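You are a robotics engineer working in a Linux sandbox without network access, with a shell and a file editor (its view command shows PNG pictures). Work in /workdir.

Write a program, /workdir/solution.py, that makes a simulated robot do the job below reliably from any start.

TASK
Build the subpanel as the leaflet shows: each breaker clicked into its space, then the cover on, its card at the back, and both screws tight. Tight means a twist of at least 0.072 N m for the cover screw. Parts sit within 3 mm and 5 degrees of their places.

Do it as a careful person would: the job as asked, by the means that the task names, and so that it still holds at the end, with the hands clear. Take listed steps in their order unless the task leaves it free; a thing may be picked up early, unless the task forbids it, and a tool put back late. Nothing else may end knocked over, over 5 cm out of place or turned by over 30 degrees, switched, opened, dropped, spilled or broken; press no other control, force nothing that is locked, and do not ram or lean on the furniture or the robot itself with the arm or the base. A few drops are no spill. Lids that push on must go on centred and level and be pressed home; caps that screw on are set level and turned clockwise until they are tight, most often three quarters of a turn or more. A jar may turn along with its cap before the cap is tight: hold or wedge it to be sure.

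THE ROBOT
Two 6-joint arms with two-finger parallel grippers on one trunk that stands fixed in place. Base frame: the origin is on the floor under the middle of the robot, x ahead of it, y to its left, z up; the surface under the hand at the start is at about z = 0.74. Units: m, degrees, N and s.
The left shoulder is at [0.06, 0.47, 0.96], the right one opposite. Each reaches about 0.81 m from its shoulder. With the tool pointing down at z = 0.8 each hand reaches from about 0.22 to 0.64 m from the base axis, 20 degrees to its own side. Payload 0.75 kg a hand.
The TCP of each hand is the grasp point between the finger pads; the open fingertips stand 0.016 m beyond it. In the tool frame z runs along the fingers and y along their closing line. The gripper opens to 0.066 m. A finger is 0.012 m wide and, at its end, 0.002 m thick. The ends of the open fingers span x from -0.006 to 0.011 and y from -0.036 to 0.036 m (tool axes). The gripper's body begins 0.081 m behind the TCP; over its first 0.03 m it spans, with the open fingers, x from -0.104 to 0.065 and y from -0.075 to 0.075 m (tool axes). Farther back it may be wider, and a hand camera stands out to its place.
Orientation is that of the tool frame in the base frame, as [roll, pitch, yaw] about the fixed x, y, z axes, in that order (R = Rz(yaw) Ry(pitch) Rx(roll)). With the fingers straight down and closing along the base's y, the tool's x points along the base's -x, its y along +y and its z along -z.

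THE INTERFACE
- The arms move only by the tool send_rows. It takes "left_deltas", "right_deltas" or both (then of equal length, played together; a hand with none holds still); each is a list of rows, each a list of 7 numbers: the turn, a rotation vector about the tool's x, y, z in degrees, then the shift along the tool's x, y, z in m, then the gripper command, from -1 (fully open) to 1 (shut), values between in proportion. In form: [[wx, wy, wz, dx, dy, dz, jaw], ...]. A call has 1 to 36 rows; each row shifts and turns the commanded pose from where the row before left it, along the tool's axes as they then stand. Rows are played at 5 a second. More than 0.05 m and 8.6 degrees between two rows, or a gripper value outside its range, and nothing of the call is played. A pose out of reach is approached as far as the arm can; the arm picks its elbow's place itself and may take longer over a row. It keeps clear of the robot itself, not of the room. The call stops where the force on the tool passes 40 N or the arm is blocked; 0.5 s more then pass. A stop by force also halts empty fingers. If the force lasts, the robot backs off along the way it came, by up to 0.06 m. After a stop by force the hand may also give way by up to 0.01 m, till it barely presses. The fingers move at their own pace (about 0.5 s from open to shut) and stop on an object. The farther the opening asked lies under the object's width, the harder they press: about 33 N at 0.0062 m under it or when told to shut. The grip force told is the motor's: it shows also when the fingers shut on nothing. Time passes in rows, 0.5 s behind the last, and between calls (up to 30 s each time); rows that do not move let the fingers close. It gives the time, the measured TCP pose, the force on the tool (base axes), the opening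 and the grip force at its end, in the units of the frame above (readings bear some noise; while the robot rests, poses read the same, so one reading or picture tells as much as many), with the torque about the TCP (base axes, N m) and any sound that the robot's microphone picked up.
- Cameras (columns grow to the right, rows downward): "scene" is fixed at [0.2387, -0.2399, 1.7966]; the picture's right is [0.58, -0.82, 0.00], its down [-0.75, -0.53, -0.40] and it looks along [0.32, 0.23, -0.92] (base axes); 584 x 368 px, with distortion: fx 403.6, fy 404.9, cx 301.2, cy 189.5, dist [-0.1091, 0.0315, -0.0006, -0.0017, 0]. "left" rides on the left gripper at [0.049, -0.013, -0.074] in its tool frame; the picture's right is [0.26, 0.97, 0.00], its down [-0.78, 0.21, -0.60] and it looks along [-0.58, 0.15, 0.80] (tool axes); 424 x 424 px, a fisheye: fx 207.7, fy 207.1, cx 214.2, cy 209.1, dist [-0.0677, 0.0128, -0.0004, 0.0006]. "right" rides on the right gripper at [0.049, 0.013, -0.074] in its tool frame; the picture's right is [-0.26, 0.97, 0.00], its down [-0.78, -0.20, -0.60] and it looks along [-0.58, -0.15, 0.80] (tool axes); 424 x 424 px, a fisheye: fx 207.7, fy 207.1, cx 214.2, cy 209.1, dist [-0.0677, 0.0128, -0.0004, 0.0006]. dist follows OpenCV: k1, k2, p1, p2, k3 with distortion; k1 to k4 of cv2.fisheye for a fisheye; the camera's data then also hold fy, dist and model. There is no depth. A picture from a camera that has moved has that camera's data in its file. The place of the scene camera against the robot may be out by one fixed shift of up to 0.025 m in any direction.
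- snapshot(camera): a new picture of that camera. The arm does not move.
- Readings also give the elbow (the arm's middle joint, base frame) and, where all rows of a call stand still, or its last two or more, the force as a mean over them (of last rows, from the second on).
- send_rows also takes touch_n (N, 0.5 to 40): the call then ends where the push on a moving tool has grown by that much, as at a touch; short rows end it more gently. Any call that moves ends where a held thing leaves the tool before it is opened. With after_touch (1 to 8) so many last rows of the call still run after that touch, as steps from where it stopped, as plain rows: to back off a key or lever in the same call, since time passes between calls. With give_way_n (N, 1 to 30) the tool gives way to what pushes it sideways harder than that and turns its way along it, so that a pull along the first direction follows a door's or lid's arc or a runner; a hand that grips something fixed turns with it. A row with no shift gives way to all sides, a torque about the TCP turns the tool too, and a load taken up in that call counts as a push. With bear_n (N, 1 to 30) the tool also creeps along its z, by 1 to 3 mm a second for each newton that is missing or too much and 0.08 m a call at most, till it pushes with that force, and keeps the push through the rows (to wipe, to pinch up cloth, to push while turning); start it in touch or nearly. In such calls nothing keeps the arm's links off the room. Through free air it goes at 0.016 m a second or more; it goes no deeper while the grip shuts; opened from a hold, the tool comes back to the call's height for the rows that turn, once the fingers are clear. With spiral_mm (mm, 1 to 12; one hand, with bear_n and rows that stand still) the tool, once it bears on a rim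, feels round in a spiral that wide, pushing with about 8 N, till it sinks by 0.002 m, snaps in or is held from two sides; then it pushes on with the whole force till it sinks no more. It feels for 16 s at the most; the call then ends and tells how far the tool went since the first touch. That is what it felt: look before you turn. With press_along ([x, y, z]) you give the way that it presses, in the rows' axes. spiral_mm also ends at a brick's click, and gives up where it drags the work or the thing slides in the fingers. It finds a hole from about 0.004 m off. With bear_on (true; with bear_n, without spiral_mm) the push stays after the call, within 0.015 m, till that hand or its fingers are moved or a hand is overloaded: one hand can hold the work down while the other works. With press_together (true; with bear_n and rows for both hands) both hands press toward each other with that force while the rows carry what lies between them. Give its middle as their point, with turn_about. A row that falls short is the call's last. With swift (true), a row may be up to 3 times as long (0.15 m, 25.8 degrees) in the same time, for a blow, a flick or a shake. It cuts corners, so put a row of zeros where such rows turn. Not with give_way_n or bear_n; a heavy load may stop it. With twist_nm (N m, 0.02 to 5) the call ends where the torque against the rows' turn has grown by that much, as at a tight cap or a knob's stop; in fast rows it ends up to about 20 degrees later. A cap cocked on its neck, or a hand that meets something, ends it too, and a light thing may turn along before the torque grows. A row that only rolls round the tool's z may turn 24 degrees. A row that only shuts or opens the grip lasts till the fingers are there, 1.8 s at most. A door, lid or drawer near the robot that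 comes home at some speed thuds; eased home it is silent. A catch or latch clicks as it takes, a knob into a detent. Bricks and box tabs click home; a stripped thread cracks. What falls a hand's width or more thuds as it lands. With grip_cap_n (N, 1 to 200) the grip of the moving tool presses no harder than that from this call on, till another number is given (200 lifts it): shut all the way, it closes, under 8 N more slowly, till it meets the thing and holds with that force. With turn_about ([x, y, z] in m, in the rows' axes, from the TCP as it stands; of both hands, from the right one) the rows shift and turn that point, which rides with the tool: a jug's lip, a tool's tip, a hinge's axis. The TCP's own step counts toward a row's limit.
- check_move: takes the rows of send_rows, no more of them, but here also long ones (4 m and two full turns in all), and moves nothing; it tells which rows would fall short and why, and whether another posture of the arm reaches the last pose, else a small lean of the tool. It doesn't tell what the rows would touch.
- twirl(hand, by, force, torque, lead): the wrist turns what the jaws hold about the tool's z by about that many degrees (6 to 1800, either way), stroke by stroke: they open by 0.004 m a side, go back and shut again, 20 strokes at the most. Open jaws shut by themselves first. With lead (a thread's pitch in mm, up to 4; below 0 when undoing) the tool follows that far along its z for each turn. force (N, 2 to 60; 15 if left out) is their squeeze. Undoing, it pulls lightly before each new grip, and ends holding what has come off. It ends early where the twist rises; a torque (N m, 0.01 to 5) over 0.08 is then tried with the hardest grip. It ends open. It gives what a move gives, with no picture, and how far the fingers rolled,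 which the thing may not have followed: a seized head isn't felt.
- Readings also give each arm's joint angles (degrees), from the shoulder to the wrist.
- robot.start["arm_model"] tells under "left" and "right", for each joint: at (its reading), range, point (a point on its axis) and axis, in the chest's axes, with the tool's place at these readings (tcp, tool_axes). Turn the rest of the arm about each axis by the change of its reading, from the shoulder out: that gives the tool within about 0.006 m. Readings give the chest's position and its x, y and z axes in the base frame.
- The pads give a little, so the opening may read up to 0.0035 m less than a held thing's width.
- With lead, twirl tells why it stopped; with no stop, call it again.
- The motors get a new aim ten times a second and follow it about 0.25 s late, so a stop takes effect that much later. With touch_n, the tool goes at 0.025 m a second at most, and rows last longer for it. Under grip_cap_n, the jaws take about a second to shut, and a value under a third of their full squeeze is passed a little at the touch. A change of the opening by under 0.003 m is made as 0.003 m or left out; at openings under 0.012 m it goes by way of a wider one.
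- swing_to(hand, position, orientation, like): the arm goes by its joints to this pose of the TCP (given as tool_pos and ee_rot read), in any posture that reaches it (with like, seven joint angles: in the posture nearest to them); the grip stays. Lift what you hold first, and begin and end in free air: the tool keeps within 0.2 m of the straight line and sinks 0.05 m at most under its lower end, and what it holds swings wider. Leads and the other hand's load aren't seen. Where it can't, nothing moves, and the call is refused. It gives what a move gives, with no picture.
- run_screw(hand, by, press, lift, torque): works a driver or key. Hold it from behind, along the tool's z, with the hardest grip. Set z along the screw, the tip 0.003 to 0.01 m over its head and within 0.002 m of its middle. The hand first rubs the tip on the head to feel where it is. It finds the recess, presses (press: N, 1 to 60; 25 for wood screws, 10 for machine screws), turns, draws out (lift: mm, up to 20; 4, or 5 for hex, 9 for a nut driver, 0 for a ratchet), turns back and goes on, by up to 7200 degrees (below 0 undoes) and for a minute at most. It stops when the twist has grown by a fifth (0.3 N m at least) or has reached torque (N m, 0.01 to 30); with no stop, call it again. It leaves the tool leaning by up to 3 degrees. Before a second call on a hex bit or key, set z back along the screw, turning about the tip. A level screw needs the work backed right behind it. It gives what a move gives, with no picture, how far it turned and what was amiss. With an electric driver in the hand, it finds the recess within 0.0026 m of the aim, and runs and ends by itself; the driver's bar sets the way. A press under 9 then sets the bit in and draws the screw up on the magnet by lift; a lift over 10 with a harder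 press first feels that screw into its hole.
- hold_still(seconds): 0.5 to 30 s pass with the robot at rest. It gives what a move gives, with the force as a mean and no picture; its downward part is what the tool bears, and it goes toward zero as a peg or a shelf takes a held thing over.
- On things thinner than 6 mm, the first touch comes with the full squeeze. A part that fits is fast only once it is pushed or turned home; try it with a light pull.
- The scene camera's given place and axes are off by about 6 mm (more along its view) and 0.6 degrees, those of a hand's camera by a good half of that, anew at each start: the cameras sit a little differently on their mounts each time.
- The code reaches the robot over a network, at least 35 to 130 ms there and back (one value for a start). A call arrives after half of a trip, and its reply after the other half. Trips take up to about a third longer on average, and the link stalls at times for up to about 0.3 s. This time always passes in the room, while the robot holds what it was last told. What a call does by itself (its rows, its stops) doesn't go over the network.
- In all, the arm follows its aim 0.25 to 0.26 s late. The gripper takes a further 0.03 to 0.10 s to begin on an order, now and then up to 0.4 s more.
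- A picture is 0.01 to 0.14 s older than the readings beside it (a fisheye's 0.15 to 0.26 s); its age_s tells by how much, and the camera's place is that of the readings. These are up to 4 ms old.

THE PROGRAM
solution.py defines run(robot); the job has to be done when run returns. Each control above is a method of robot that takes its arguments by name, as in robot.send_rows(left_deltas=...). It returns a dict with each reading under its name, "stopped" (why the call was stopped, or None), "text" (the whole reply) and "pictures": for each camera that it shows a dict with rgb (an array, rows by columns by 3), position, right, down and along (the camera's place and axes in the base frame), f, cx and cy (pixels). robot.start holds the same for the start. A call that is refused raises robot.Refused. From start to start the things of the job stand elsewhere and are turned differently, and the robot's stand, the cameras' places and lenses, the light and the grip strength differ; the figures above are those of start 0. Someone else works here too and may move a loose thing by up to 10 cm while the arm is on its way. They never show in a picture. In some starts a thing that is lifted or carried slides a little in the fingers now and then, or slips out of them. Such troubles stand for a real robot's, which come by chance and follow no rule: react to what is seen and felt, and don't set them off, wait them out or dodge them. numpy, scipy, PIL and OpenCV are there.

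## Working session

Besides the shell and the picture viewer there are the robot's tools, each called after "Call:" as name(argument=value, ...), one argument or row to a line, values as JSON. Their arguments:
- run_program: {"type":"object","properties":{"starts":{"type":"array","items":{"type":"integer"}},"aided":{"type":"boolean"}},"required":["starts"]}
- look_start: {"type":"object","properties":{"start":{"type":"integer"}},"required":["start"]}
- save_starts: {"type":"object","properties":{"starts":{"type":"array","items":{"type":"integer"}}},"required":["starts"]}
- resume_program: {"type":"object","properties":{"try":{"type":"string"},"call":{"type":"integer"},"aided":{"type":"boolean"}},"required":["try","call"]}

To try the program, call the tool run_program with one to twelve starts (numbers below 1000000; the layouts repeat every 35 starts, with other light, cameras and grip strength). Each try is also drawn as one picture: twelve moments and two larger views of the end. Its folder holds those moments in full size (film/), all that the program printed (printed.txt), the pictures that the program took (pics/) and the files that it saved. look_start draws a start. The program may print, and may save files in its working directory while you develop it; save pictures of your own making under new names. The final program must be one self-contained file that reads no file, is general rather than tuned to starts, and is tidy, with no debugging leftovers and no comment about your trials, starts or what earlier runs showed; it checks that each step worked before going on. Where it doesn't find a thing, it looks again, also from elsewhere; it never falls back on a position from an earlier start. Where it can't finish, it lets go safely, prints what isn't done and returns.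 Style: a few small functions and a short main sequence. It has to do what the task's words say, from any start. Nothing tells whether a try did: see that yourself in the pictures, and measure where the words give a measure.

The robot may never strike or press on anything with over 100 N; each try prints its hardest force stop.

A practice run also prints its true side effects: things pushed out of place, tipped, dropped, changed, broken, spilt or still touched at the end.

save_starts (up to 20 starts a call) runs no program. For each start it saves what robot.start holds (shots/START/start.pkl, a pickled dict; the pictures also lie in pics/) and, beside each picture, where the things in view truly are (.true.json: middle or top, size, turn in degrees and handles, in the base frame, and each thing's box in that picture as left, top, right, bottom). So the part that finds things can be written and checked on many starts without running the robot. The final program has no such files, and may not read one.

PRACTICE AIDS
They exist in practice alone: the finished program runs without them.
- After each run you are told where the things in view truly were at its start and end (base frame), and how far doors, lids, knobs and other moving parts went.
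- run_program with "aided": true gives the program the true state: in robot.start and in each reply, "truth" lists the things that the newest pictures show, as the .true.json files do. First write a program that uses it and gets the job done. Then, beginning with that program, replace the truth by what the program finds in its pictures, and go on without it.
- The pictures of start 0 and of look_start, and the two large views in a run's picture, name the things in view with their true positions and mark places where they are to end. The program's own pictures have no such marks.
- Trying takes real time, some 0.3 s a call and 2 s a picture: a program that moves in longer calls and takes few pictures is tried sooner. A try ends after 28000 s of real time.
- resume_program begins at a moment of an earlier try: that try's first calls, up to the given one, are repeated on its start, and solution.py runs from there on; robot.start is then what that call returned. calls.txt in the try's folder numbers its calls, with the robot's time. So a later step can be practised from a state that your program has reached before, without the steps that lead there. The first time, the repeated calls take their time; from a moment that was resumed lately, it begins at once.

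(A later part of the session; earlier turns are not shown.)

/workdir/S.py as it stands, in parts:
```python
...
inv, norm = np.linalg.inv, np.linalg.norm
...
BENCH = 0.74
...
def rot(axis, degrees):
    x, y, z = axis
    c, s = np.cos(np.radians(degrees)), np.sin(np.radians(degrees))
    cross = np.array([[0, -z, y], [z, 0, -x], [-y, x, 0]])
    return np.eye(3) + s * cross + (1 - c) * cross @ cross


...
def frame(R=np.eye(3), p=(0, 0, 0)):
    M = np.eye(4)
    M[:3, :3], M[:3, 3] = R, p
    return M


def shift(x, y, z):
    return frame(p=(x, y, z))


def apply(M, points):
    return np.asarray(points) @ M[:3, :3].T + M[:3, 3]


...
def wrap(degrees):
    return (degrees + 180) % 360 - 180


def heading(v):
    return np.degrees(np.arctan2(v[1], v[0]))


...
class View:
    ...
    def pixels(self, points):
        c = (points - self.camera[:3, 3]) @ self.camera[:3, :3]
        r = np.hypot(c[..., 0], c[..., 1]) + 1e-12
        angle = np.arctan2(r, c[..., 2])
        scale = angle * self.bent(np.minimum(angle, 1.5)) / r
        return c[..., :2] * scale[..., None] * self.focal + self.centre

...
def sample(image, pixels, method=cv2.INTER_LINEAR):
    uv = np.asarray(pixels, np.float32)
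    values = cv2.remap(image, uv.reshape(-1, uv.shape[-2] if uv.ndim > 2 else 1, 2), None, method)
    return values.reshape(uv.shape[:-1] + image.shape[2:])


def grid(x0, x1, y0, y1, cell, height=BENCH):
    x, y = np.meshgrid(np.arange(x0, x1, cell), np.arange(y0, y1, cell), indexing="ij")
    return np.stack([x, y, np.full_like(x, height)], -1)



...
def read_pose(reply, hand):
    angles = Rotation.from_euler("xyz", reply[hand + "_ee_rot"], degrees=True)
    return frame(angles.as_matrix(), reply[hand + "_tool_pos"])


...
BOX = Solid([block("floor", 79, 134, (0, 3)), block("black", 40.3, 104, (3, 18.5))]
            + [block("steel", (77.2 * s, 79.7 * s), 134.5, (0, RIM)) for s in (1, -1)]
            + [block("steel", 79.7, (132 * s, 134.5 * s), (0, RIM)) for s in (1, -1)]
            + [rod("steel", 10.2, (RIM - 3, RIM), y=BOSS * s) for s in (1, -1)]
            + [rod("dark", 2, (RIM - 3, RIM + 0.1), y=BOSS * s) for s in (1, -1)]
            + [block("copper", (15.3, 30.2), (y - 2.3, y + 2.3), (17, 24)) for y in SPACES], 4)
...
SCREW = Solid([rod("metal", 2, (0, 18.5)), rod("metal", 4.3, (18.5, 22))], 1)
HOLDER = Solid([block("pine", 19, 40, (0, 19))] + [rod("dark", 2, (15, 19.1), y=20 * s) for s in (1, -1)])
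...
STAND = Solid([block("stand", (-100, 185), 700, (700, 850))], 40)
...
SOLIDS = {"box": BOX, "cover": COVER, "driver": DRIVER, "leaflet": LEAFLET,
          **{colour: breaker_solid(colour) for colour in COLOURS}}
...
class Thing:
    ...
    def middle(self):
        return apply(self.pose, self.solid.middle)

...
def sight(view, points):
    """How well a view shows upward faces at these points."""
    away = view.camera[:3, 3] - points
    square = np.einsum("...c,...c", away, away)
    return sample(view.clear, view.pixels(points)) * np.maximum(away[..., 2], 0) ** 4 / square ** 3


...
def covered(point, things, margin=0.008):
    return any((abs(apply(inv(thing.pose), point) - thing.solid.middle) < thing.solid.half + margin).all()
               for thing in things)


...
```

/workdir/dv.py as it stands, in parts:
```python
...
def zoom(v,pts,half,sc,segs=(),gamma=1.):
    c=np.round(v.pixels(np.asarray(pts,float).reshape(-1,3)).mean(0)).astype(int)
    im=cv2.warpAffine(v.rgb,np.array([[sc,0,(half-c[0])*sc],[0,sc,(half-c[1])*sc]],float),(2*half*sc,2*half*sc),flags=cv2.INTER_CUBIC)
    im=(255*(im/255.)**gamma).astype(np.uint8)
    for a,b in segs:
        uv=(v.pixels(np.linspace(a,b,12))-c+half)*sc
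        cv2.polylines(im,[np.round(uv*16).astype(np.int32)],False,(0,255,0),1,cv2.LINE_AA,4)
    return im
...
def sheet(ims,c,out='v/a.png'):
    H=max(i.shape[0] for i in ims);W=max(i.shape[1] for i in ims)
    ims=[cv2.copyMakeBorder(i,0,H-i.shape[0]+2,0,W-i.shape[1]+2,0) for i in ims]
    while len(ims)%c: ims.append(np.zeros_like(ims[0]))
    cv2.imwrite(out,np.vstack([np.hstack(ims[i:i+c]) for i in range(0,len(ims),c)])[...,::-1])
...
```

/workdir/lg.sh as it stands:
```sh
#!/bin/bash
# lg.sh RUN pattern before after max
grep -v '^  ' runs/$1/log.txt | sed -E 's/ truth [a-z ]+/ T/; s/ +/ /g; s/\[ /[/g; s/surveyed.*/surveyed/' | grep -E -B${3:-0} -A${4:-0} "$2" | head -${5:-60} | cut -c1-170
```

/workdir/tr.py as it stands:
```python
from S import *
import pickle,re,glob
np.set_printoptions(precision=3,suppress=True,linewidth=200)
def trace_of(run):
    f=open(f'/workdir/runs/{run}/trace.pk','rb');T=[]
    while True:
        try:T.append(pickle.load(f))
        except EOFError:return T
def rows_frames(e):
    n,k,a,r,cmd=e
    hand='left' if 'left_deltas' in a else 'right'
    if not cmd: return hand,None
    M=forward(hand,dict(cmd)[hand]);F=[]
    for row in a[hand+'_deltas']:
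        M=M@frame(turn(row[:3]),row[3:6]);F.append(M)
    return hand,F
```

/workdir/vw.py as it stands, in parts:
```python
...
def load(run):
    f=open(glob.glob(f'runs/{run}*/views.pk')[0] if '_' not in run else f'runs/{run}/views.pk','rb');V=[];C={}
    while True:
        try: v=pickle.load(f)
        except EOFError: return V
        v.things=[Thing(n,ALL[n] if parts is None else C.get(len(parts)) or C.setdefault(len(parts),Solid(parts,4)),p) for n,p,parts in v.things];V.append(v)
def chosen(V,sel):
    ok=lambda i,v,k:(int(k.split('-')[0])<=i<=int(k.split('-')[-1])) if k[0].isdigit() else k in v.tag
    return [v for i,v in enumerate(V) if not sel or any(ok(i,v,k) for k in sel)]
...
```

```bash
cd /workdir; export OMP_NUM_THREADS=1; ./lg.sh 033_start32 '.' 0 0 21 | cut -c1-200;  python3 - <<'E'
from tr import *
for e in trace_of('033_start32'):
    if 538<=e[0]<=548:
        r=e[3];M=read_pose(r,'right');print(e[0],e[1],M[:3,3],M[:3,2],r['right_contact_force'],r['right_width'],r['right_joint angles'],(r['stopped'] or '')[:60])
E
rm -f v/a.png; python3 vw.py 033_start32 3 0 1 3-7 32
```

```text
[81 140s] surveyed
[81 140s] peek failed the right hand finds no place to look from
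[86 185s] peek screw v0 T[-3.3 10.6 -0.5] tilt 82
[89 193s] peek screw v1 T[-168.8 -32.6 5.5] tilt 0
[92 199s] peek screw v2 T[-3.2 10.9 -0.5] tilt 82
[92 199s] CHECKPOINT survey
[95 205s] confirm blue 0.631 [0.9 -0. -0.4 -0. -0.1 -0. ] v3 T[-1.9 4.4 -0.7] tilt 90
[99 212s] !! send_rows stopped in row 3 (right hand): the force on the tool passed its limit at 40 N (the readings are from after the stop); the commanded pose is now the
[103 218s] SETBACK the grip on the blue failed
[181 352s] surveyed
[186 378s] confirm blue 0.5955 [0.8 0.2 0.1 -0. -0.1 -0.2] v4 T[-2.4 4.1 -1. ] tilt 90
[191 385s] taken blue 0.0432 [0.7 -2. -1.9 -1.2 0.2 -0.1]
[194 394s] held blue 0.8581 [-0.6 -3.1 0.3 -1.4 0.8 -0.8] v5 T[-1.4 6.7 -0.3] tilt 1
[200 402s] confirm blue 0.2263 [1.1 -1.2 1.5 -0.1 0.1 -0.1] v6 T[-1.2 7.1 0. ] tilt 0
[204 412s] confirm red 0.5802 [0.5 0.5 -0.8 0.1 -0. -0.2] v7 T[-4.2 3.1 0.3] tilt 90
[207 417s] taken red 0.0432 [-0.1 0.4 0.9 0.1 -0.1 -0.1]
[209 425s] held red 0.8436 [-0.4 -0.5 0.3 -0.5 0.1 0.2] v8 T[0.4 7.1 -2.1] tilt 1
[216 436s] confirm red 0.07 [0. 0. 0. 0. 0. 0.] v9 T[5. 6. 20.5] tilt 0
[216 436s] SETBACK the red is not where it was
[448 870s] surveyed
[453 907s] confirm driver 0.3811 [0.2 -0. 0.7 0. 0.1 0. ] v10 T[-2.9 3.9 -0.3] tilt 0
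538 send_rows [ 0.316 -0.006  0.865] [ 0.005 -0.002 -1.   ] [0.3, -0.3, -3.1] 0.0574 [61.2, 41.0, 0.0, 65.0, -0.4, 73.9, -25.8] 
539 send_rows [ 0.522 -0.441  0.792] [-0.563 -0.021 -0.827] [-2.5, -0.1, 10.1] 0.0574 [3.3, 61.1, 0.0, 47.6, 0.7, 105.7, 4.2] Traceback (most recent call last):
  File "<stdin>", line 4, in <module>
  File "/workdir/S.py", line 190, in read_pose
    angles = Rotation.from_euler("xyz", reply[hand + "_ee_rot"], degrees=True)
                                        ~~~~~^^^^^^^^^^^^^^^^^^
KeyError: 'right_ee_rot'
```

View /workdir/v/a.png

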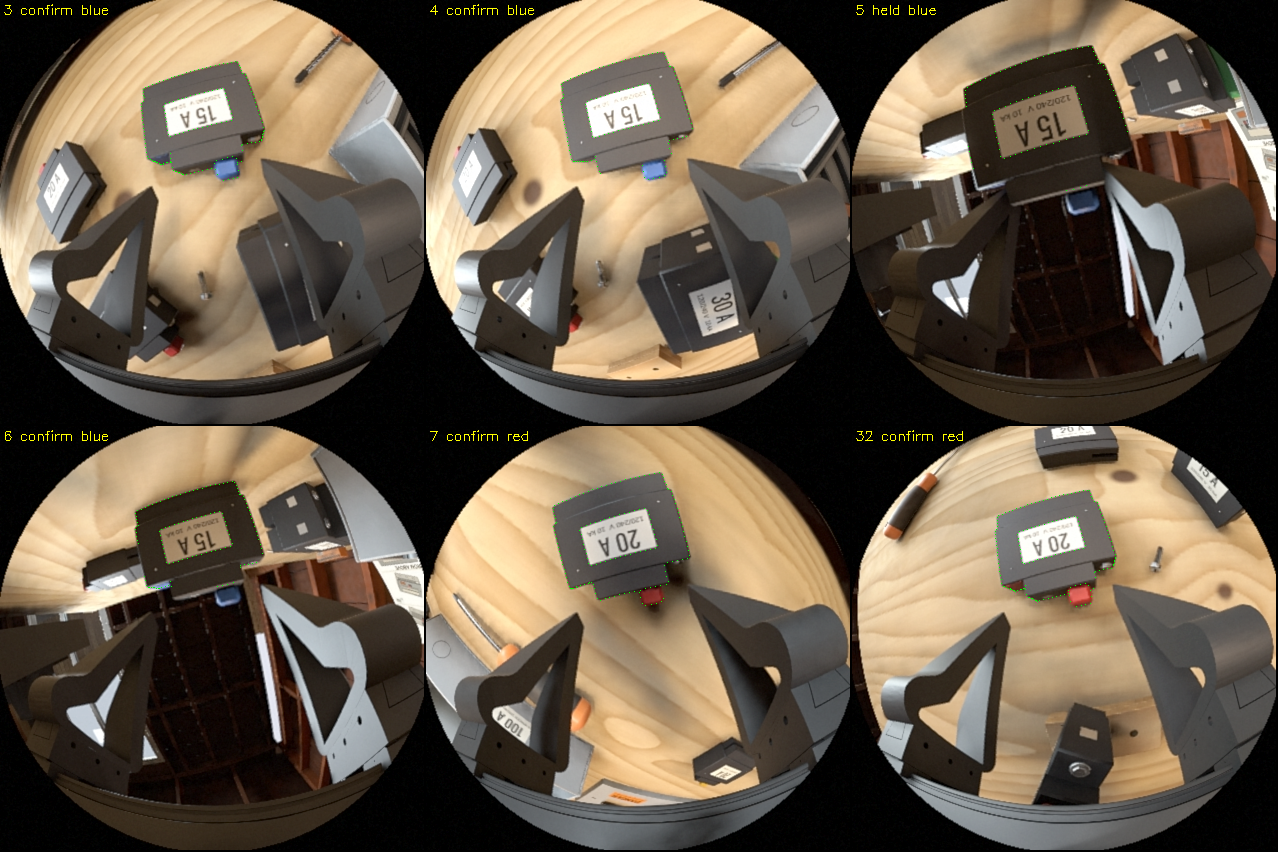

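```bash
cd /workdir; export OMP_NUM_THREADS=1; grep surveyed runs/033_start32/log.txt | sed -E 's/array//g; s/ +/ /g' | cut -c1-900;  python3 - <<'E'
from tr import *
for e in trace_of('033_start32'):
    if (93<=e[0]<=103 or 186<=e[0]<=191 or 538<=e[0]<=548) and e[1]!='snapshot':
        r=e[3];M=read_pose(r,'right');print(e[0],e[1],M[:3,3],M[:3,2],r['right_contact_force'],r['right_width'],r['right_joint angles'],(r['stopped'] or '')[:60])
E
```

```text
[81 140s] surveyed ('box', ([ 0.574, -0.107, 0.778])) ('cover', ([0.633, 0.231, 0.756])) ('blue', ([ 0.412, -0.285, 0.753])) ('yellow', ([0.425, 0.173, 0.752])) ('green', ([ 0.59 , -0.304, 0.765])) ('blue', ([0.295, 0.166, 0.752])) ('red', ([ 0.329, -0.4 , 0.753])) ('red', ([ 0.305, -0.064, 0.752])) ('red', ([ 0.466, -0.446, 0.753])) ('driver', ([ 0.442, -0.106, 0.755])) ('stand', ([0.042, 0. , 0.775])) ('holder', ([0.714, 0.315, 0.75 ])) ('screw', ([ 0.486, -0.379, 0.744])) ('screw', ([ 0.769, -0.397, 0.744])) ('screw', ([ 0.611, -0.55 , 0.744]))
[181 352s] surveyed ('box', ([ 0.573, -0.107, 0.778])) ('cover', ([0.633, 0.231, 0.756])) ('leaflet', ([ 0.819, -0.212, 0.874])) ('blue', ([ 0.419, -0.276, 0.753])) ('yellow', ([0.425, 0.173, 0.752])) ('blue', ([0.295, 0.166, 0.752])) ('green', ([ 0.539, -0.308, 0.766])) ('red', ([ 0.329, -0.4 , 0.753])) ('red', ([ 0.305, -0.064, 0.752])) ('red', ([ 0.466, -0.446, 0.753])) ('driver', ([ 0.442, -0.106, 0.755])) ('stand', ([0.042, 0. , 0.775])) ('holder', ([ 0.69 , -0.185, 0.75 ])) ('screw', ([ 0.485, -0.379, 0.744]))
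[448 870s] surveyed ('box', ([ 0.573, -0.108, 0.778])) ('cover', ([0.633, 0.231, 0.755])) ('leaflet', ([ 0.82 , -0.216, 0.874])) ('red', ([ 0.33 , -0.4 , 0.753])) ('yellow', ([0.425, 0.173, 0.752])) ('blue', ([0.295, 0.166, 0.752])) ('green', ([ 0.539, -0.308, 0.765])) ('red', ([ 0.466, -0.445, 0.753])) ('blue', ([ 0.421, -0.298, 0.781])) ('driver', ([ 0.442, -0.106, 0.755])) ('stand', ([0.042, 0. , 0.775])) ('holder', ([ 0.69 , -0.173, 0.75 ])) ('screw', ([ 0.608, -0.547, 0.744]))
[782 1494s] surveyed ('box', ([ 0.317, -0.091, 0.787])) ('cover', ([0.633, 0.231, 0.755])) ('leaflet', ([ 0.807, -0.211, 0.873])) ('red', ([ 0.329, -0.4 , 0.753])) ('yellow', ([0.425, 0.173, 0.752])) ('blue', ([0.295, 0.166, 0.752])) ('red', ([ 0.466, -0.445, 0.753])) ('blue', ([ 0.421, -0.298, 0.781])) ('driver', ([ 0.281, -0.58 , 0.756])) ('stand', ([0.042, 0. , 0.775])) ('screw', ([ 0.61 , -0.549, 0.744]))
[1029 1983s] surveyed ('box', ([ 0.317, -0.091, 0.787])) ('cover', ([0.633, 0.231, 0.755])) ('leaflet', ([ 0.803, -0.215, 0.873])) ('red', ([ 0.33 , -0.4 , 0.753])) ('yellow', ([0.425, 0.173, 0.752])) ('blue', ([0.295, 0.166, 0.752])) ('red', ([ 0.466, -0.446, 0.754])) ('blue', ([ 0.421, -0.298, 0.781])) ('driver', ([ 0.281, -0.58 , 0.756])) ('stand', ([0.042, 0. , 0.775])) ('screw', ([ 0.608, -0.547, 0.744])) ('screw', ([ 0.488, -0.379, 0.744]))
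93 send_rows [ 0.633 -0.554  0.79 ] [ 0.087 -0.032 -0.996] [0.5, -0.2, 1.5] 0.0581 [-7.9, 54.2, 0.0, 54.8, -1.2, 65.9, 1.9] 
94 send_rows [ 0.453 -0.316  0.787] [-0.45   0.335 -0.828] [0.7, -1.7, 6.7] 0.0578 [10.2, 44.1, 0.0, 83.1, 24.7, 78.8, 39.0] 
96 send_rows [ 0.453 -0.314  0.786] [-0.442  0.345 -0.828] [1.1, -4.3, 17.1] 0.0571 [10.3, 44.1, 0.0, 83.5, 25.4, 77.9, 37.9] 
97 send_rows [ 0.448 -0.302  0.776] [-0.42   0.366 -0.83 ] [0.5, -5.1, 30.6] 0.0568 [11.3, 43.9, 0.0, 85.9, 27.3, 74.2, 35.5] 
98 send_rows [ 0.447 -0.301  0.775] [-0.421  0.358 -0.833] [-0.8, -3.1, 32.0] 0.0574 [11.7, 44.0, 0.0, 86.0, 27.0, 74.1, 35.8] 
99 send_rows [ 0.446 -0.301  0.775] [-0.425  0.357 -0.831] [-4.1, -0.6, 0.9] 0.0581 [11.7, 44.0, 0.0, 86.0, 27.0, 74.3, 35.8] stopped in row 3 (right hand): the force on the tool passed 
100 send_rows [ 0.446 -0.301  0.775] [-0.427  0.359 -0.83 ] [-11.3, -3.4, 35.3] 0.0578 [11.7, 44.1, 0.0, 85.8, 27.0, 74.5, 36.7] 
101 send_rows [ 0.445 -0.298  0.774] [-0.433  0.358 -0.827] [-5.4, 0.5, 33.0] 0.0 [12.0, 44.6, 0.0, 85.6, 27.2, 74.6, 39.1] 
102 send_rows [ 0.446 -0.304  0.773] [-0.436  0.352 -0.828] [-9.4, -5.9, 33.3] 0.0574 [11.4, 44.6, 0.0, 85.5, 26.5, 74.9, 38.4] 
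103 send_rows [ 0.467 -0.318  0.809] [-0.418  0.358 -0.835] [-1.7, 0.0, -4.0] 0.0584 [9.4, 42.5, 0.0, 80.8, 25.3, 80.7, 39.5] 
187 send_rows [ 0.455 -0.295  0.781] [-0.357  0.19  -0.915] [3.0, -0.4, 1.2] 0.0581 [16.3, 42.0, 0.0, 84.6, 17.4, 71.8, 40.0] 
188 send_rows [ 0.445 -0.29   0.759] [-0.356  0.191 -0.915] [2.8, 0.7, 1.4] 0.0581 [17.2, 43.6, 0.0, 86.9, 18.2, 67.8, 39.4] 
189 send_rows [ 0.446 -0.291  0.758] [-0.36   0.213 -0.908] [-1.2, -0.7, 1.3] 0.0581 [16.6, 43.8, 0.0, 87.0, 19.4, 67.8, 38.1] 
190 send_rows [ 0.446 -0.289  0.761] [-0.356  0.216 -0.909] [3.7, 0.0, -3.8] 0.0581 [16.7, 43.5, 0.0, 87.0, 19.5, 67.9, 37.8] 
191 send_rows [ 0.446 -0.288  0.761] [-0.357  0.214 -0.909] [1.6, 0.1, 0.3] 0.0432 [16.9, 43.4, 0.0, 87.0, 19.5, 67.9, 37.9] 
538 send_rows [ 0.316 -0.006  0.865] [ 0.005 -0.002 -1.   ] [0.3, -0.3, -3.1] 0.0574 [61.2, 41.0, 0.0, 65.0, -0.4, 73.9, -25.8] 
539 send_rows [ 0.522 -0.441  0.792] [-0.563 -0.021 -0.827] [-2.5, -0.1, 10.1] 0.0574 [3.3, 61.1, 0.0, 47.6, 0.7, 105.7, 4.2] 
541 send_rows [ 0.523 -0.441  0.79 ] [-0.54  -0.026 -0.842] [10.3, -1.1, 15.9] 0.0574 [3.4, 60.0, 0.0, 49.5, 0.4, 103.2, 4.8] 
542 send_rows [ 0.519 -0.441  0.787] [-0.499 -0.022 -0.866] [15.6, -2.0, 31.2] 0.0574 [3.4, 56.7, 0.0, 55.9, 0.5, 97.5, 4.6] 
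543 send_rows [ 0.517 -0.441  0.788] [-0.505 -0.02  -0.863] [13.5, -0.3, 30.1] 0.0574 [3.4, 56.2, 0.0, 56.8, 0.6, 97.4, 4.6] 
544 send_rows [ 0.517 -0.441  0.788] [-0.505 -0.021 -0.863] [1.1, 0.7, 3.9] 0.0574 [3.5, 56.1, 0.0, 56.9, 0.6, 97.4, 4.6] stopped in row 3 (right hand): the force on the tool passed 
545 send_rows [ 0.517 -0.441  0.788] [-0.504 -0.023 -0.864] [6.3, 0.4, 5.1] 0.0574 [3.5, 56.2, 0.0, 56.6, 0.5, 97.4, 4.6] stopped in row 4 (right hand): the force on the tool passed 
546 send_rows [ 0.518 -0.441  0.788] [-0.502 -0.023 -0.865] [2.6, -1.1, -0.4] 0.0 [3.5, 56.2, 0.0, 56.7, 0.5, 97.3, 4.6] 
547 send_rows [ 0.517 -0.441  0.788] [-0.502 -0.023 -0.865] [-2.9, -0.2, 0.1] 0.0581 [3.5, 56.2, 0.0, 56.7, 0.5, 97.3, 4.6] 
548 send_rows [ 0.537 -0.443  0.826] [-0.489 -0.017 -0.872] [-11.5, -0.8, -0.2] 0.0581 [3.0, 57.3, 0.0, 46.5, 0.6, 105.5, 4.8] 
```

```bash
cd /workdir; export OMP_NUM_THREADS=1; cat dv.py | head -60; cat gt.py; cat sd.py | head -40; cat t_find.py
```

```text
import pickle
from S import *
np.set_printoptions(precision=4,suppress=True,linewidth=170)
def views(s): return pickle.load(open(f'runs/006_start{s}/views.pkl','rb'))[0]
def zoom(v,pts,half,sc,segs=(),gamma=1.):
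    c=np.round(v.pixels(np.asarray(pts,float).reshape(-1,3)).mean(0)).astype(int)
    im=cv2.warpAffine(v.rgb,np.array([[sc,0,(half-c[0])*sc],[0,sc,(half-c[1])*sc]],float),(2*half*sc,2*half*sc),flags=cv2.INTER_CUBIC)
    im=(255*(im/255.)**gamma).astype(np.uint8)
    for a,b in segs:
        uv=(v.pixels(np.linspace(a,b,12))-c+half)*sc
        cv2.polylines(im,[np.round(uv*16).astype(np.int32)],False,(0,255,0),1,cv2.LINE_AA,4)
    return im
def rect(v,M,x0,x1,y0,y1,res,gamma=1.,tick=.01):
    x,y=np.meshgrid(np.arange(x0,x1,res),np.arange(y1,y0,-res))
    im=sample(v.rgb,v.pixels(apply(M,np.stack([x,y,0*x],-1))),cv2.INTER_CUBIC)
    im=(255*(im/255.)**gamma).astype(np.uint8)
    if tick:
      for a in np.arange(np.ceil(x0/tick)*tick,x1,tick):
        for b in np.arange(np.ceil(y0/tick)*tick,y1,tick):
            cv2.circle(im,(round((a-x0)/res),round((y1-b)/res)),2 if abs(a)<1e-6 or abs(b)<1e-6 else 1,(0,255,0),-1)
    return im
def sheet(ims,c,out='v/a.png'):
    H=max(i.shape[0] for i in ims);W=max(i.shape[1] for i in ims)
    ims=[cv2.copyMakeBorder(i,0,H-i.shape[0]+2,0,W-i.shape[1]+2,0) for i in ims]
    while len(ims)%c: ims.append(np.zeros_like(ims[0]))
    cv2.imwrite(out,np.vstack([np.hstack(ims[i:i+c]) for i in range(0,len(ims),c)])[...,::-1])
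def fmask(v,grow=4):
    m=np.zeros(v.rgb.shape[:2],np.uint8)
    for s in(1,-1):
        w=v.opening/2
        P=np.array([[.003+a*hw,s*(w+t*b),z] for z,hw,t in((.0165,.006,.002),(-.05,.03,.024),(-.075,.03,.024)) for a in(1,-1) for b in(0,1)])
        Q=np.concatenate([np.linspace(a,b,6) for a in P for b in P])
        cv2.fillConvexPoly(m,cv2.convexHull(v.pixels(apply(v.tool,Q)).round().astype(np.int32)),1)
    m=cv2.dilate(m,np.ones((2*grow+1,)*2));y,x=np.mgrid[:424,:424]
    return (m==0)&(np.hypot(x-v.centre[0],y-v.centre[1])<205)
def ortho(Vs,M,x0,x1,y0,y1,res,gamma=1.,tick=.01,med=False):
    x,y=np.meshgrid(np.arange(x0,x1,res),np.arange(y1,y0,-res));P=apply(M,np.stack([x,y,0*x],-1));I=[];W=[]
    for v in Vs:
        uv=v.pixels(P);I.append(sample(v.rgb,uv,cv2.INTER_CUBIC).astype(np.float32));W.append(sample(fmask(v).astype(np.float32),uv)/norm(P-v.camera[:3,3],axis=-1)**3)
    I=np.array(I);W=np.array(W)[...,None];im=(I*W).sum(0)/(W.sum(0)+1e-6)
    im=(255*np.clip(im/255.,0,1)**gamma).astype(np.uint8)
    if tick:
      for a in np.arange(np.ceil(x0/tick)*tick,x1,tick):
        for b in np.arange(np.ceil(y0/tick)*tick,y1,tick):
            cv2.circle(im,(round((a-x0)/res),round((y1-b)/res)),1 if abs(a)<1e-6 or abs(b)<1e-6 else 0,(0,255,0),-1)
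    return im
def overlay(v,ths,half=None,sc=3,gamma=.7,others=(),at=None):
    t=ths[0];c=np.round(v.pixels(t.middle if at is None else np.array(at))).astype(int)
    if half is None: half=int(207*t.solid.radius/norm(t.middle-v.camera[:3,3])*1.1)+6;sc=max(1,round(150/half))
    im=cv2.warpAffine(v.rgb,np.array([[sc,0,(half-c[0])*sc],[0,sc,(half-c[1])*sc]],float),(2*half*sc,2*half*sc),flags=cv2.INTER_CUBIC)
    im=(255*(im/255.)**gamma).astype(np.uint8)
    for t in ths:
        P,n,_=outline(t,v,[o for o in list(ths)+list(others) if o is not t])
        for u in (v.pixels(P)-c+half)*sc: cv2.circle(im,tuple(np.round(u).astype(int).tolist()),1 if sc>1 else 0,(0,255,0) ,-1)
    return im
def lying(x,y,yaw,side,w):
    # yaw: heading of the breaker's top
    return frame(rot(Z,yaw+90*side)@rot(X,90*side),[x,y,BENCH+w/2])@shift(0,0,-.04)
"""ground-truth Things for the survey data"""
from sd import *
def from_truth(t):
    c=np.array(t['centre']);n=t['name'];up=frame(rot(Z,t['yaw']+90),[c[0],c[1],.74])
    if 'breaker' in n:
        col='green' if 'double' in n else 'red'
        return Thing(col,breaker_solid(col),lying(c[0],c[1],t['yaw']+180,-1,t['size'][0]) if t['tilt']>45 else up)
    if n=='panel cover': return Thing('cover',COVER,up)
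    if n=='subpanel box': return Thing('box',BOX,up)
    if 'driver' in n: return Thing('driver',DRIVER,frame(rot(Z,t['yaw']+180)@rot(Y,90),c))
    if 'holder' in n: return Thing('holder',HOLDER,up)
    if n=='cover screw':
        if t['tilt']<30: return Thing('screw',SCREW,shift(c[0],c[1],c[2]-.011))
        return Thing('screw',SCREW,frame(rot(Z,t['yaw'])@rot(Y,82),[c[0],c[1],.743])@shift(0,0,-.011))
ALL={**SOLIDS,'screw':SCREW,'holder':HOLDER}
def gt(s,k='gt'): return [Thing(t.name,ALL[t.name],t.pose) for t in pickle.load(open(f'v/{k}{s}.pkl','rb'))]
if __name__=='__main__':
  for s in map(int,sys.argv[1:]):
    V,m,err,T=data(s);U={}
    for t in T: U[t['name'],tuple(np.round(t['centre'],2))]=t
    th=[]
    for t in map(from_truth,U.values()):
        if t and all(norm(t.middle-o.middle)>.005 for o in th): th.append(t)
    out=[]
    for t in th:
        W=sorted(V,key=lambda v:norm(v.camera[:3,3]-t.middle))[:10]
        P0=t.pose
        if t.name=='red':
            refine(t,W,th,reach=(6,3));c=[]
            for v in W:
                P=apply(t.pose,np.random.uniform([-.016,-.008,.072],[-.004,.008,.081],(60,3)));r=unit(P-v.camera[:3,3]);d,p,o=trace(v,r,[t]+[x for x in th if x is not t])
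                c.append(sample(v.tones,v.pixels(P))[(p==PAINT['red'])&(o==0)])
            c=np.median(np.vstack(c),0);t.name=min(('red','blue','yellow'),key=lambda k:norm((TONES[PAINT[k]]-c)[1:]*[1,2]));t.solid=breaker_solid(t.name)
        p=t.middle
        if t.name!='screw': f=refine(t,W,th,reach=(4,3));out.append(f'{t.name} {f:.2f}')
    print(s,sum(t.name=='screw' for t in th),*sorted(out),sep='|');pickle.dump(th,open(f'v/gt{s}.pkl','wb'))
"""survey data: calibrated views with truth"""
from dv import *
import glob,sys,time,os
def mean_frame(F): return frame(Rotation.from_matrix([f[:3,:3] for f in F]).mean().as_matrix(),np.mean([f[:3,3] for f in F],0))
def make(s):
    D,T,sc=pickle.load(open(sorted(glob.glob(f'runs/*_start{s}/survey.pkl'))[-1],'rb'))
    ms={h:[inv(r)@camera_frame(p) for hh,p,r,o in D if hh==h] for h in HANDS};m={h:mean_frame(ms[h]) for h in HANDS}
    V=[View(p,h,inverse(h,camera_frame(p)@inv(m[h])),o) for h,p,r,o in D];err={h:np.zeros(12) for h in HANDS}
    t=time.time();sup=calibrate(V,m,err)
    print(s,round(time.time()-t),sup.min(),sup.mean().round(),(np.std([gap(m['right'],f) for f in ms['right']],0)*[1e3,1e3,1e3,1,1,1]).round(2),*[(err[h]*np.r_[[1]*6,[1e3]*3,[1]*3]).round(1) for h in HANDS],flush=True)
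    pickle.dump((V,m,err,T),open(f'v/sv{s}.pkl','wb'))
def data(s): return pickle.load(open(f'v/sv{s}.pkl','rb'))
if __name__=='__main__':
    for s in sys.argv[1:]: make(int(s))
from gt import *
KIT=['box','cover','leaflet','driver','green']+['red']*3+['blue']*2+['yellow']
for s in map(int,sys.argv[1:]):
    V,m,err,T=data(s);th=gt(s);t0=time.time();F=find_things(V,[Thing(n,SOLIDS[n],np.eye(4)) for n in KIT]);o=[]
    y=F[0].middle[1];F+=find_holder(V,F,(.45,.8,y-.55,y+.55));F+=find_screws(V,F,(.22,.82,max(-.68,y-.6),min(.6,y+.6)))
    for t in th:
        g=[f for f in F if f.name==t.name and norm(t.middle-f.middle)<.025]
        if not g: o.append('MISS '+t.name+str(t.middle.round(2)))
        elif t.name not in('screw','holder','driver') and (norm(t.middle-g[0].middle)>.0015 or norm(gap(t.pose,g[0].pose)[3:])>1.5): o.append(f'{t.name} {(gap(t.pose,g[0].pose)*[1e3,1e3,1e3,1,1,1]).round(1)}')
    for f in F:
        if f.name=='leaflet': t=[t for t in T if t['name']==f.name][0];o.append(f'leaf {norm((f.middle-t["centre"])[:2])*1e3:.0f}')
        elif not [t for t in th if f.name==t.name and norm(t.middle-f.middle)<.025]: o.append('extra '+f.name+str(f.middle[:2].round(2)))
    print(s,round(time.time()-t0),*o,sep='|');pickle.dump(F,open(f'v/found{s}.pkl','wb'))
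```

```bash
cd /workdir; export OMP_NUM_THREADS=1; cat > ds.py <<'E'
"""survey data set: get(s) -> views, things (without holder/screws), truth of holder and screws"""
from dv import *
import sys,time,os,glob
ALL={**SOLIDS,'screw':SCREW,'holder':HOLDER,'stand':STAND}
def get(s):
    if isinstance(s,str) or s>23:
        V,m,e,T,th,kit=pickle.load(open(f'runs/{s if isinstance(s,str) else f"033_start{s}/survey0"}.pkl','rb'))
    else:
        V,m,e,T=pickle.load(open(f'v/sv{s}.pkl','rb'));th=pickle.load(open(f'v/found{s}.pkl','rb'))
    th=[Thing(t.name,t.solid if t.name=='box' and len(t.solid.parts)>len(BOX.parts) else ALL[t.name],t.pose) for t in th if t.name not in('screw','holder','stand')]
    U={}
    for t in T: U[t['name'],tuple(np.round(t['centre'],2))]=t
    return V,th,list(U.values())
def named(T,n): return [t for t in T if t['name']==n]
if __name__=='__main__':
  for s in range(35):
    V,th,T=get(s);b=[t for t in th if t.name=='box'][0]
    print(s,'L' if any(t.name=='leaflet' for t in th) else '-',len(th),b.middle[:2].round(2),'H',*[(np.round(t['centre'][:2],3).tolist(),round(t['yaw'])) for t in named(T,'cover screw holder')],'S',*[np.round(t['centre'],3).tolist() for t in named(T,'cover screw')])
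E
python3 ds.py; python3 - <<'E'
from ds import *
print(set(t['name'] for s in range(35) for t in get(s)[2]))
E
```

```text
0 L 11 [ 0.62 -0.09] H ([0.65, -0.43], -90) S [0.743, -0.447, 0.743] [0.61, -0.345, 0.743]
1 L 11 [ 0.57 -0.  ] H ([0.6, -0.33], -90) S [0.5, -0.323, 0.743] [0.706, -0.347, 0.743]
2 L 11 [ 0.57 -0.09] H ([0.6, -0.43], -90) S [0.716, -0.418, 0.743] [0.648, -0.517, 0.743]
3 L 11 [ 0.57 -0.1 ] H ([0.66, -0.457], -102) S [0.584, -0.418, 0.743] [0.664, -0.437, 0.76]
4 L 11 [ 0.57 -0.05] H ([0.6, -0.38], -90) S [0.539, -0.408, 0.743] [0.717, -0.376, 0.743]
5 L 11 [ 0.57 -0.06] H ([0.6, -0.38], -90) S [0.478, -0.481, 0.743] [0.691, -0.363, 0.743]
6 L 11 [ 0.58 -0.05] H ([0.6, -0.38], -90) S [0.513, -0.333, 0.743] [0.681, -0.4, 0.743]
7 L 11 [ 0.61 -0.05] H ([0.65, -0.38], -90) S [0.471, -0.311, 0.743] [0.595, -0.38, 0.743]
8 L 11 [ 0.57 -0.16] H ([0.6, -0.48], -90) S [0.454, -0.438, 0.743] [0.611, -0.554, 0.743]
9 L 11 [ 0.57 -0.1 ] H ([0.6, -0.43], -90) S [0.503, -0.297, 0.743] [0.618, -0.546, 0.743]
10 L 11 [ 0.57 -0.1 ] H ([0.6, -0.43], -90) S [0.476, -0.471, 0.743] [0.568, -0.511, 0.743]
11 L 11 [ 0.57 -0.05] H ([0.6, -0.38], -90) S [0.667, -0.329, 0.743] [0.656, -0.401, 0.743]
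12 L 11 [ 0.57 -0.05] H ([0.6, -0.38], -90) S [0.542, -0.272, 0.743] [0.722, -0.39, 0.743]
13 L 11 [ 0.57 -0.05] H ([0.6, -0.38], -90) S [0.495, -0.347, 0.743] [0.696, -0.295, 0.743]
14 L 11 [ 0.61 -0.1 ] H ([0.65, -0.43], -90) S [0.534, -0.433, 0.743] [0.571, -0.392, 0.743]
15 L 11 [ 0.57 -0.1 ] H ([0.6, -0.43], -90) S [0.53, -0.389, 0.743] [0.663, -0.476, 0.743]
16 L 11 [0.57 0.06] H ([0.6, -0.28], -90) S [0.648, -0.36, 0.743] [0.693, -0.319, 0.743]
17 L 11 [ 0.57 -0.04] H ([0.6, -0.38], -90) S [0.504, -0.368, 0.743] [0.47, -0.459, 0.743]
18 L 11 [ 0.57 -0.05] H ([0.6, -0.38], -90) S [0.755, -0.371, 0.743] [0.605, -0.518, 0.743]
19 L 11 [ 0.57 -0.15] H ([0.611, -0.498], -121) S [0.622, -0.48, 0.76] [0.681, -0.457, 0.743]
20 L 11 [ 0.57 -0.  ] H ([0.6, -0.33], -90) S [0.738, -0.388, 0.743] [0.687, -0.322, 0.743]
21 L 11 [ 0.56 -0.05] H ([0.555, -0.385], -82) S [0.552, -0.365, 0.76] [0.545, -0.518, 0.743]
22 L 11 [ 0.57 -0.05] H ([0.6, -0.38], -90) S [0.638, -0.328, 0.743] [0.567, -0.443, 0.743]
23 L 11 [ 0.58 -0.05] H ([0.6, -0.38], -90) S [0.496, -0.351, 0.743] [0.632, -0.456, 0.743]
24 L 11 [ 0.57 -0.15] H ([0.6, -0.48], -90) S [0.682, -0.504, 0.743] [0.642, -0.584, 0.743]
25 - 10 [ 0.63 -0.1 ] H ([0.65, -0.43], -90) S [0.596, -0.424, 0.743] [0.508, -0.45, 0.743]
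26 L 11 [ 0.57 -0.06] H ([0.6, -0.38], -90) S [0.5, -0.368, 0.743] [0.529, -0.394, 0.743]
27 L 11 [ 0.57 -0.14] H ([0.6, -0.48], -90) S [0.557, -0.383, 0.743] [0.695, -0.464, 0.743]
28 L 11 [ 0.57 -0.1 ] H ([0.6, -0.43], -90) S [0.643, -0.328, 0.743] [0.679, -0.394, 0.743]
29 L 11 [ 0.57 -0.  ] H ([0.674, -0.361], -108) S [0.578, -0.33, 0.743] [0.68, -0.342, 0.76]
30 L 11 [0.57 0.05] H ([0.6, -0.28], -90) S [0.548, -0.256, 0.743] [0.418, -0.205, 0.743]
31 L 11 [0.58 0.05] H ([0.6, -0.28], -90) S [0.547, -0.266, 0.743] [0.666, -0.246, 0.743]
32 - 10 [ 0.57 -0.11] H ([0.6, -0.43], -90) S [0.483, -0.368, 0.743] [0.608, -0.539, 0.743]
33 L 11 [ 0.57 -0.05] H ([0.6, -0.38], -90) S [0.538, -0.319, 0.743] [0.702, -0.387, 0.743]
34 L 11 [ 0.57 -0.05] H ([0.6, -0.38], -90) S [0.545, -0.419, 0.743] [0.596, -0.24, 0.743]
{'cover screw', 'cable staple box', 'double breaker', 'electrical tape roll', 'single breaker', 'cover screw holder', 'subpanel box', 'panel screwdriver', 'panel cover', 'leaflet'}
```

```bash
cd /workdir; export OMP_NUM_THREADS=1; cat > t_h.py <<'E'
from ds import *
ims=[]
for s in range(35):
    V,th,T=get(s);h=named(T,'cover screw holder')[0];c=h['centre']
    P=grid(c[0]-.06,c[0]+.06,c[1]-.07,c[1]+.07,.001,.759).astype(np.float32);tot=0;w=1e-3
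    for v in V:
        k=sight(v,P)[...,None]**2;tot=tot+k*sample(v.rgb,v.pixels(P));w=w+k
    im=np.ascontiguousarray((tot/w).astype(np.uint8)[::-1,::-1]);cv2.putText(im,str(s),(2,12),0,.4,(0,0,255));ims.append(im)
sheet(ims,9)
E
rm -f v/a.png; python3 t_h.py
```

```text
(no output)
```

View /workdir/v/a.png

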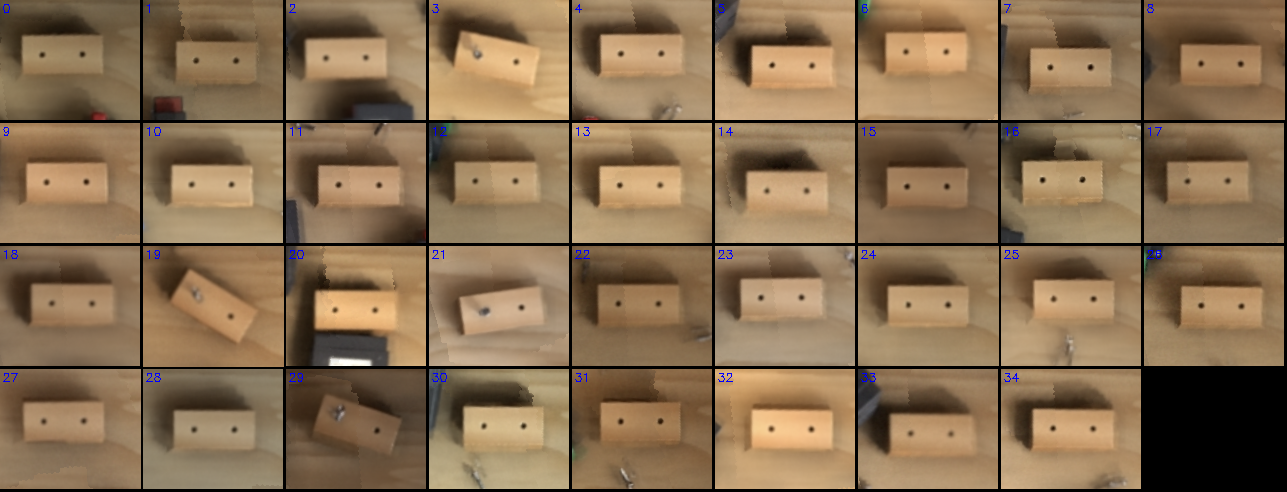

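```bash
cd /workdir; export OMP_NUM_THREADS=1; cat > t_s.py <<'E'
from vw import *
ims=[]
for s in [3]+list(range(24,35)):
    for v in chosen(load(f'033_start{s}'),['peek screw']):
        t=v.things[0];T=[x for x in v.truth if x['name']=='cover screw' and norm(x['centre']-t.middle)<.025]
        im=zoom(v,t.middle,25,3);cv2.putText(im,f'{s} {"T" if T else "F"} {norm(v.camera[:3,3]-t.middle):.2f}',(2,12),0,.4,(0,0,255));ims.append(im)
sheet(ims,8)
E
rm -f v/a.png; python3 t_s.py
```

```text
(no output)
```

View /workdir/v/a.png

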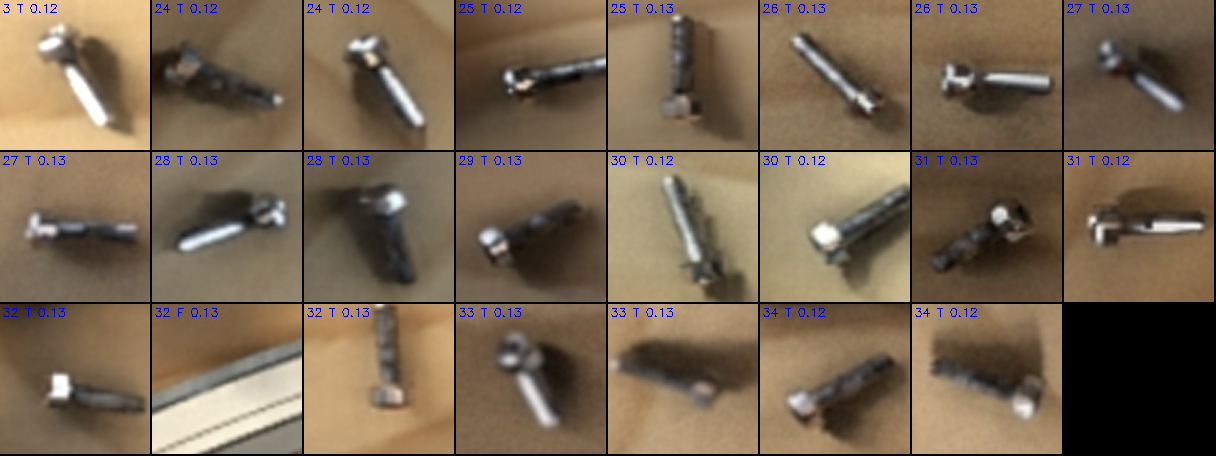

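```bash
cd /workdir; export OMP_NUM_THREADS=1
cat > t_h.py <<'E'
from ds import *
def from_above(views, points):
    points, total, weight = points.astype(np.float32), 0, 1e-3
    for view in views:
        seen = sight(view, points)[..., None] ** 2
        total, weight = total + seen * sample(view.tones, view.pixels(points)), weight + seen
    return np.float32(total / weight)
def find_holder(views, things, area):
    cell = 0.0015
    points = grid(*area, cell, BENCH + 0.019)
    tones = from_above(views, points)
    level = tones[..., 0]
    ring = cv2.circle(np.zeros((9, 9), np.uint8), (4, 4), 4, 1)
    dots = (cv2.erode(level, ring) - level) * (cv2.blur(tones[..., 1], (9, 9)) > 0.6)
    holes = [points[i, j] for i, j in sorted(np.argwhere((dots == cv2.dilate(dots, np.ones((9, 9)))) & (dots > 0.15)), key=lambda at: -dots[tuple(at)])]
    run = np.linspace(-0.8, 0.8, 15)[:, None]
    sides = np.array([[(HOLDER.half + out) * (a * X + b * Y + run * (b * X + a * Y)) for out in (-0.002, 0.002)] for a, b in ((1, 0), (-1, 0), (0, 1), (0, -1))])
    found = []
    for hole in [hole for hole in holes if not covered(hole, things)][:12]:
        for yaw in range(0, 360, 3):
            pose = frame(rot(Z, yaw), hole) @ shift(0, 0.02, -0.019)
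            cells = (apply(pose, sides) - points[0, 0])[..., 1::-1] / cell
            seen = sample(tones, cells)
            contrast = norm(np.median(seen[:, 0] - seen[:, 1], axis=1), axis=1)
            found.append((np.prod(contrast + 0.02) ** 0.25, pose, dots[tuple(np.round((hole-points[0,0])[:2]/cell).astype(int))]))
    return sorted(found, key=lambda f: -f[0])
for s in list(range(int(sys.argv[1]),35,2))+([f'033_start32/survey{k}' for k in(1,3)] if sys.argv[1]=='1' else []):
    V,th,T=get(s);h=named(T,'cover screw holder')[0];c=h['centre'];y=-.1;t0=time.time()
    F=find_holder(V,th,(.42,.8,-.66,.5))
    ok=[f for f in F if norm(f[1][:2,3]-c[:2])<.02];bad=[f for f in F if norm(f[1][:2,3]-c[:2])>.06]
    print(s,round(time.time()-t0,1),'ok',*[(round(f[0],2),round(f[2],2),round(wrap(2*(heading(f[1][:3,0])-h['yaw']-90))/2)) for f in ok[:1]],'bad',*[(round(f[0],2),round(f[2],2),f[1][:2,3].round(2)) for f in bad[:1]])
E
(python3 t_h.py 0 > v/p1.txt & python3 t_h.py 1 > v/p2.txt; wait); cat v/p1.txt v/p2.txt | sed 's/np.float[0-9]*//g; s/array//; s/[()]//g' | sort -n
```

```text
0 1.1 ok 0.49, 1.36, 0 bad 0.13, 0.36, [ 0.58, -0.32]
1 1.1 ok 0.32, 1.08, -3 bad 0.06, 0.26, [ 0.64, -0.38]
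2 1.0 ok 0.52, 0.85, 0 bad 0.07, 0.19, [ 0.72, -0.39]
3 0.9 ok 0.34, 0.87, -3 bad
4 1.0 ok 0.33, 1.15, -3 bad 0.12, 0.21, [ 0.7 , -0.34]
5 0.9 ok 0.33, 1.4, 0 bad 0.08, 0.45, [ 0.72, -0.3 ]
6 0.9 ok 0.35, 1.15, 0 bad 0.1, 0.24, [ 0.66, -0.39]
7 1.0 ok 0.44, 1.44, 0 bad 0.09, 0.27, [ 0.46, -0.33]
8 0.9 ok 0.42, 1.38, -3 bad 0.25, 0.18, [ 0.44, -0.47]
9 0.9 ok 0.4, 1.32, 0 bad 0.1, 0.15, [0.54, 0.05]
10 0.9 ok 0.33, 1.04, -3 bad 0.09, 0.18, [ 0.46, -0.49]
11 1.0 ok 0.4, 1.3, 0 bad 0.11, 0.17, [ 0.65, -0.35]
12 0.9 ok 0.3, 1.24, 0 bad 0.11, 0.2, [ 0.56, -0.27]
13 1.0 ok 0.39, 1.04, 0 bad 0.08, 0.33, [ 0.71, -0.28]
14 0.9 ok 0.34, 0.82, 0 bad 0.13, 0.27, [ 0.7 , -0.31]
15 1.0 ok 0.44, 1.28, 0 bad 0.11, 0.59, [ 0.72, -0.3 ]
16 0.9 ok 0.4, 1.83, 0 bad 0.16, 0.16, [0.58, 0.2 ]
17 1.0 ok 0.35, 1.16, 3 bad 0.07, 0.26, [ 0.49, -0.34]
18 0.9 ok 0.29, 0.68, 0 bad 0.08, 0.23, [ 0.75, -0.4 ]
19 0.9 ok 0.35, 0.77, -2 bad
20 0.8 ok 0.58, 0.93, 0 bad 0.16, 0.16, [ 0.65, -0.14]
21 0.8 ok 0.38, 1.09, 1 bad 0.12, 0.21, [ 0.58, -0.19]
22 0.9 ok 0.34, 1.25, 0 bad 0.12, 0.17, [ 0.64, -0.31]
23 0.9 ok 0.32, 1.26, 0 bad 0.07, 0.35, [ 0.64, -0.43]
24 0.8 ok 0.36, 1.18, 0 bad 0.11, 0.17, [ 0.68, -0.29]
25 0.9 ok 0.37, 1.3, 0 bad 0.12, 0.22, [ 0.52, -0.42]
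26 0.8 ok 0.36, 1.22, 0 bad 0.06, 0.21, [ 0.54, -0.37]
27 0.9 ok 0.39, 0.92, 0 bad 0.07, 0.26, [ 0.71, -0.43]
28 0.8 ok 0.38, 1.03, 0 bad 0.07, 0.23, [ 0.65, -0.31]
29 0.9 ok 0.38, 1.42, 0 bad 0.08, 0.16, [ 0.57, -0.3 ]
30 0.8 ok 0.38, 1.14, 0 bad 0.05, 0.19, [ 0.54, -0.24]
31 0.9 ok 0.42, 1.37, 0 bad 0.14, 1.07, [ 0.46, -0.66]
32 0.8 ok 0.41, 1.0, -3 bad 0.18, 0.18, [ 0.46, -0.37]
033_start32/survey1 0.9 ok 0.42, 1.24, 0 bad 0.1, 0.19, [0.57, 0.02]
033_start32/survey3 2.6 ok 0.18, 0.69, 0 bad
33 0.9 ok 0.26, 0.53, -3 bad
34 0.8 ok 0.4, 1.41, 0 bad 0.08, 0.19, [ 0.61, -0.26]
```

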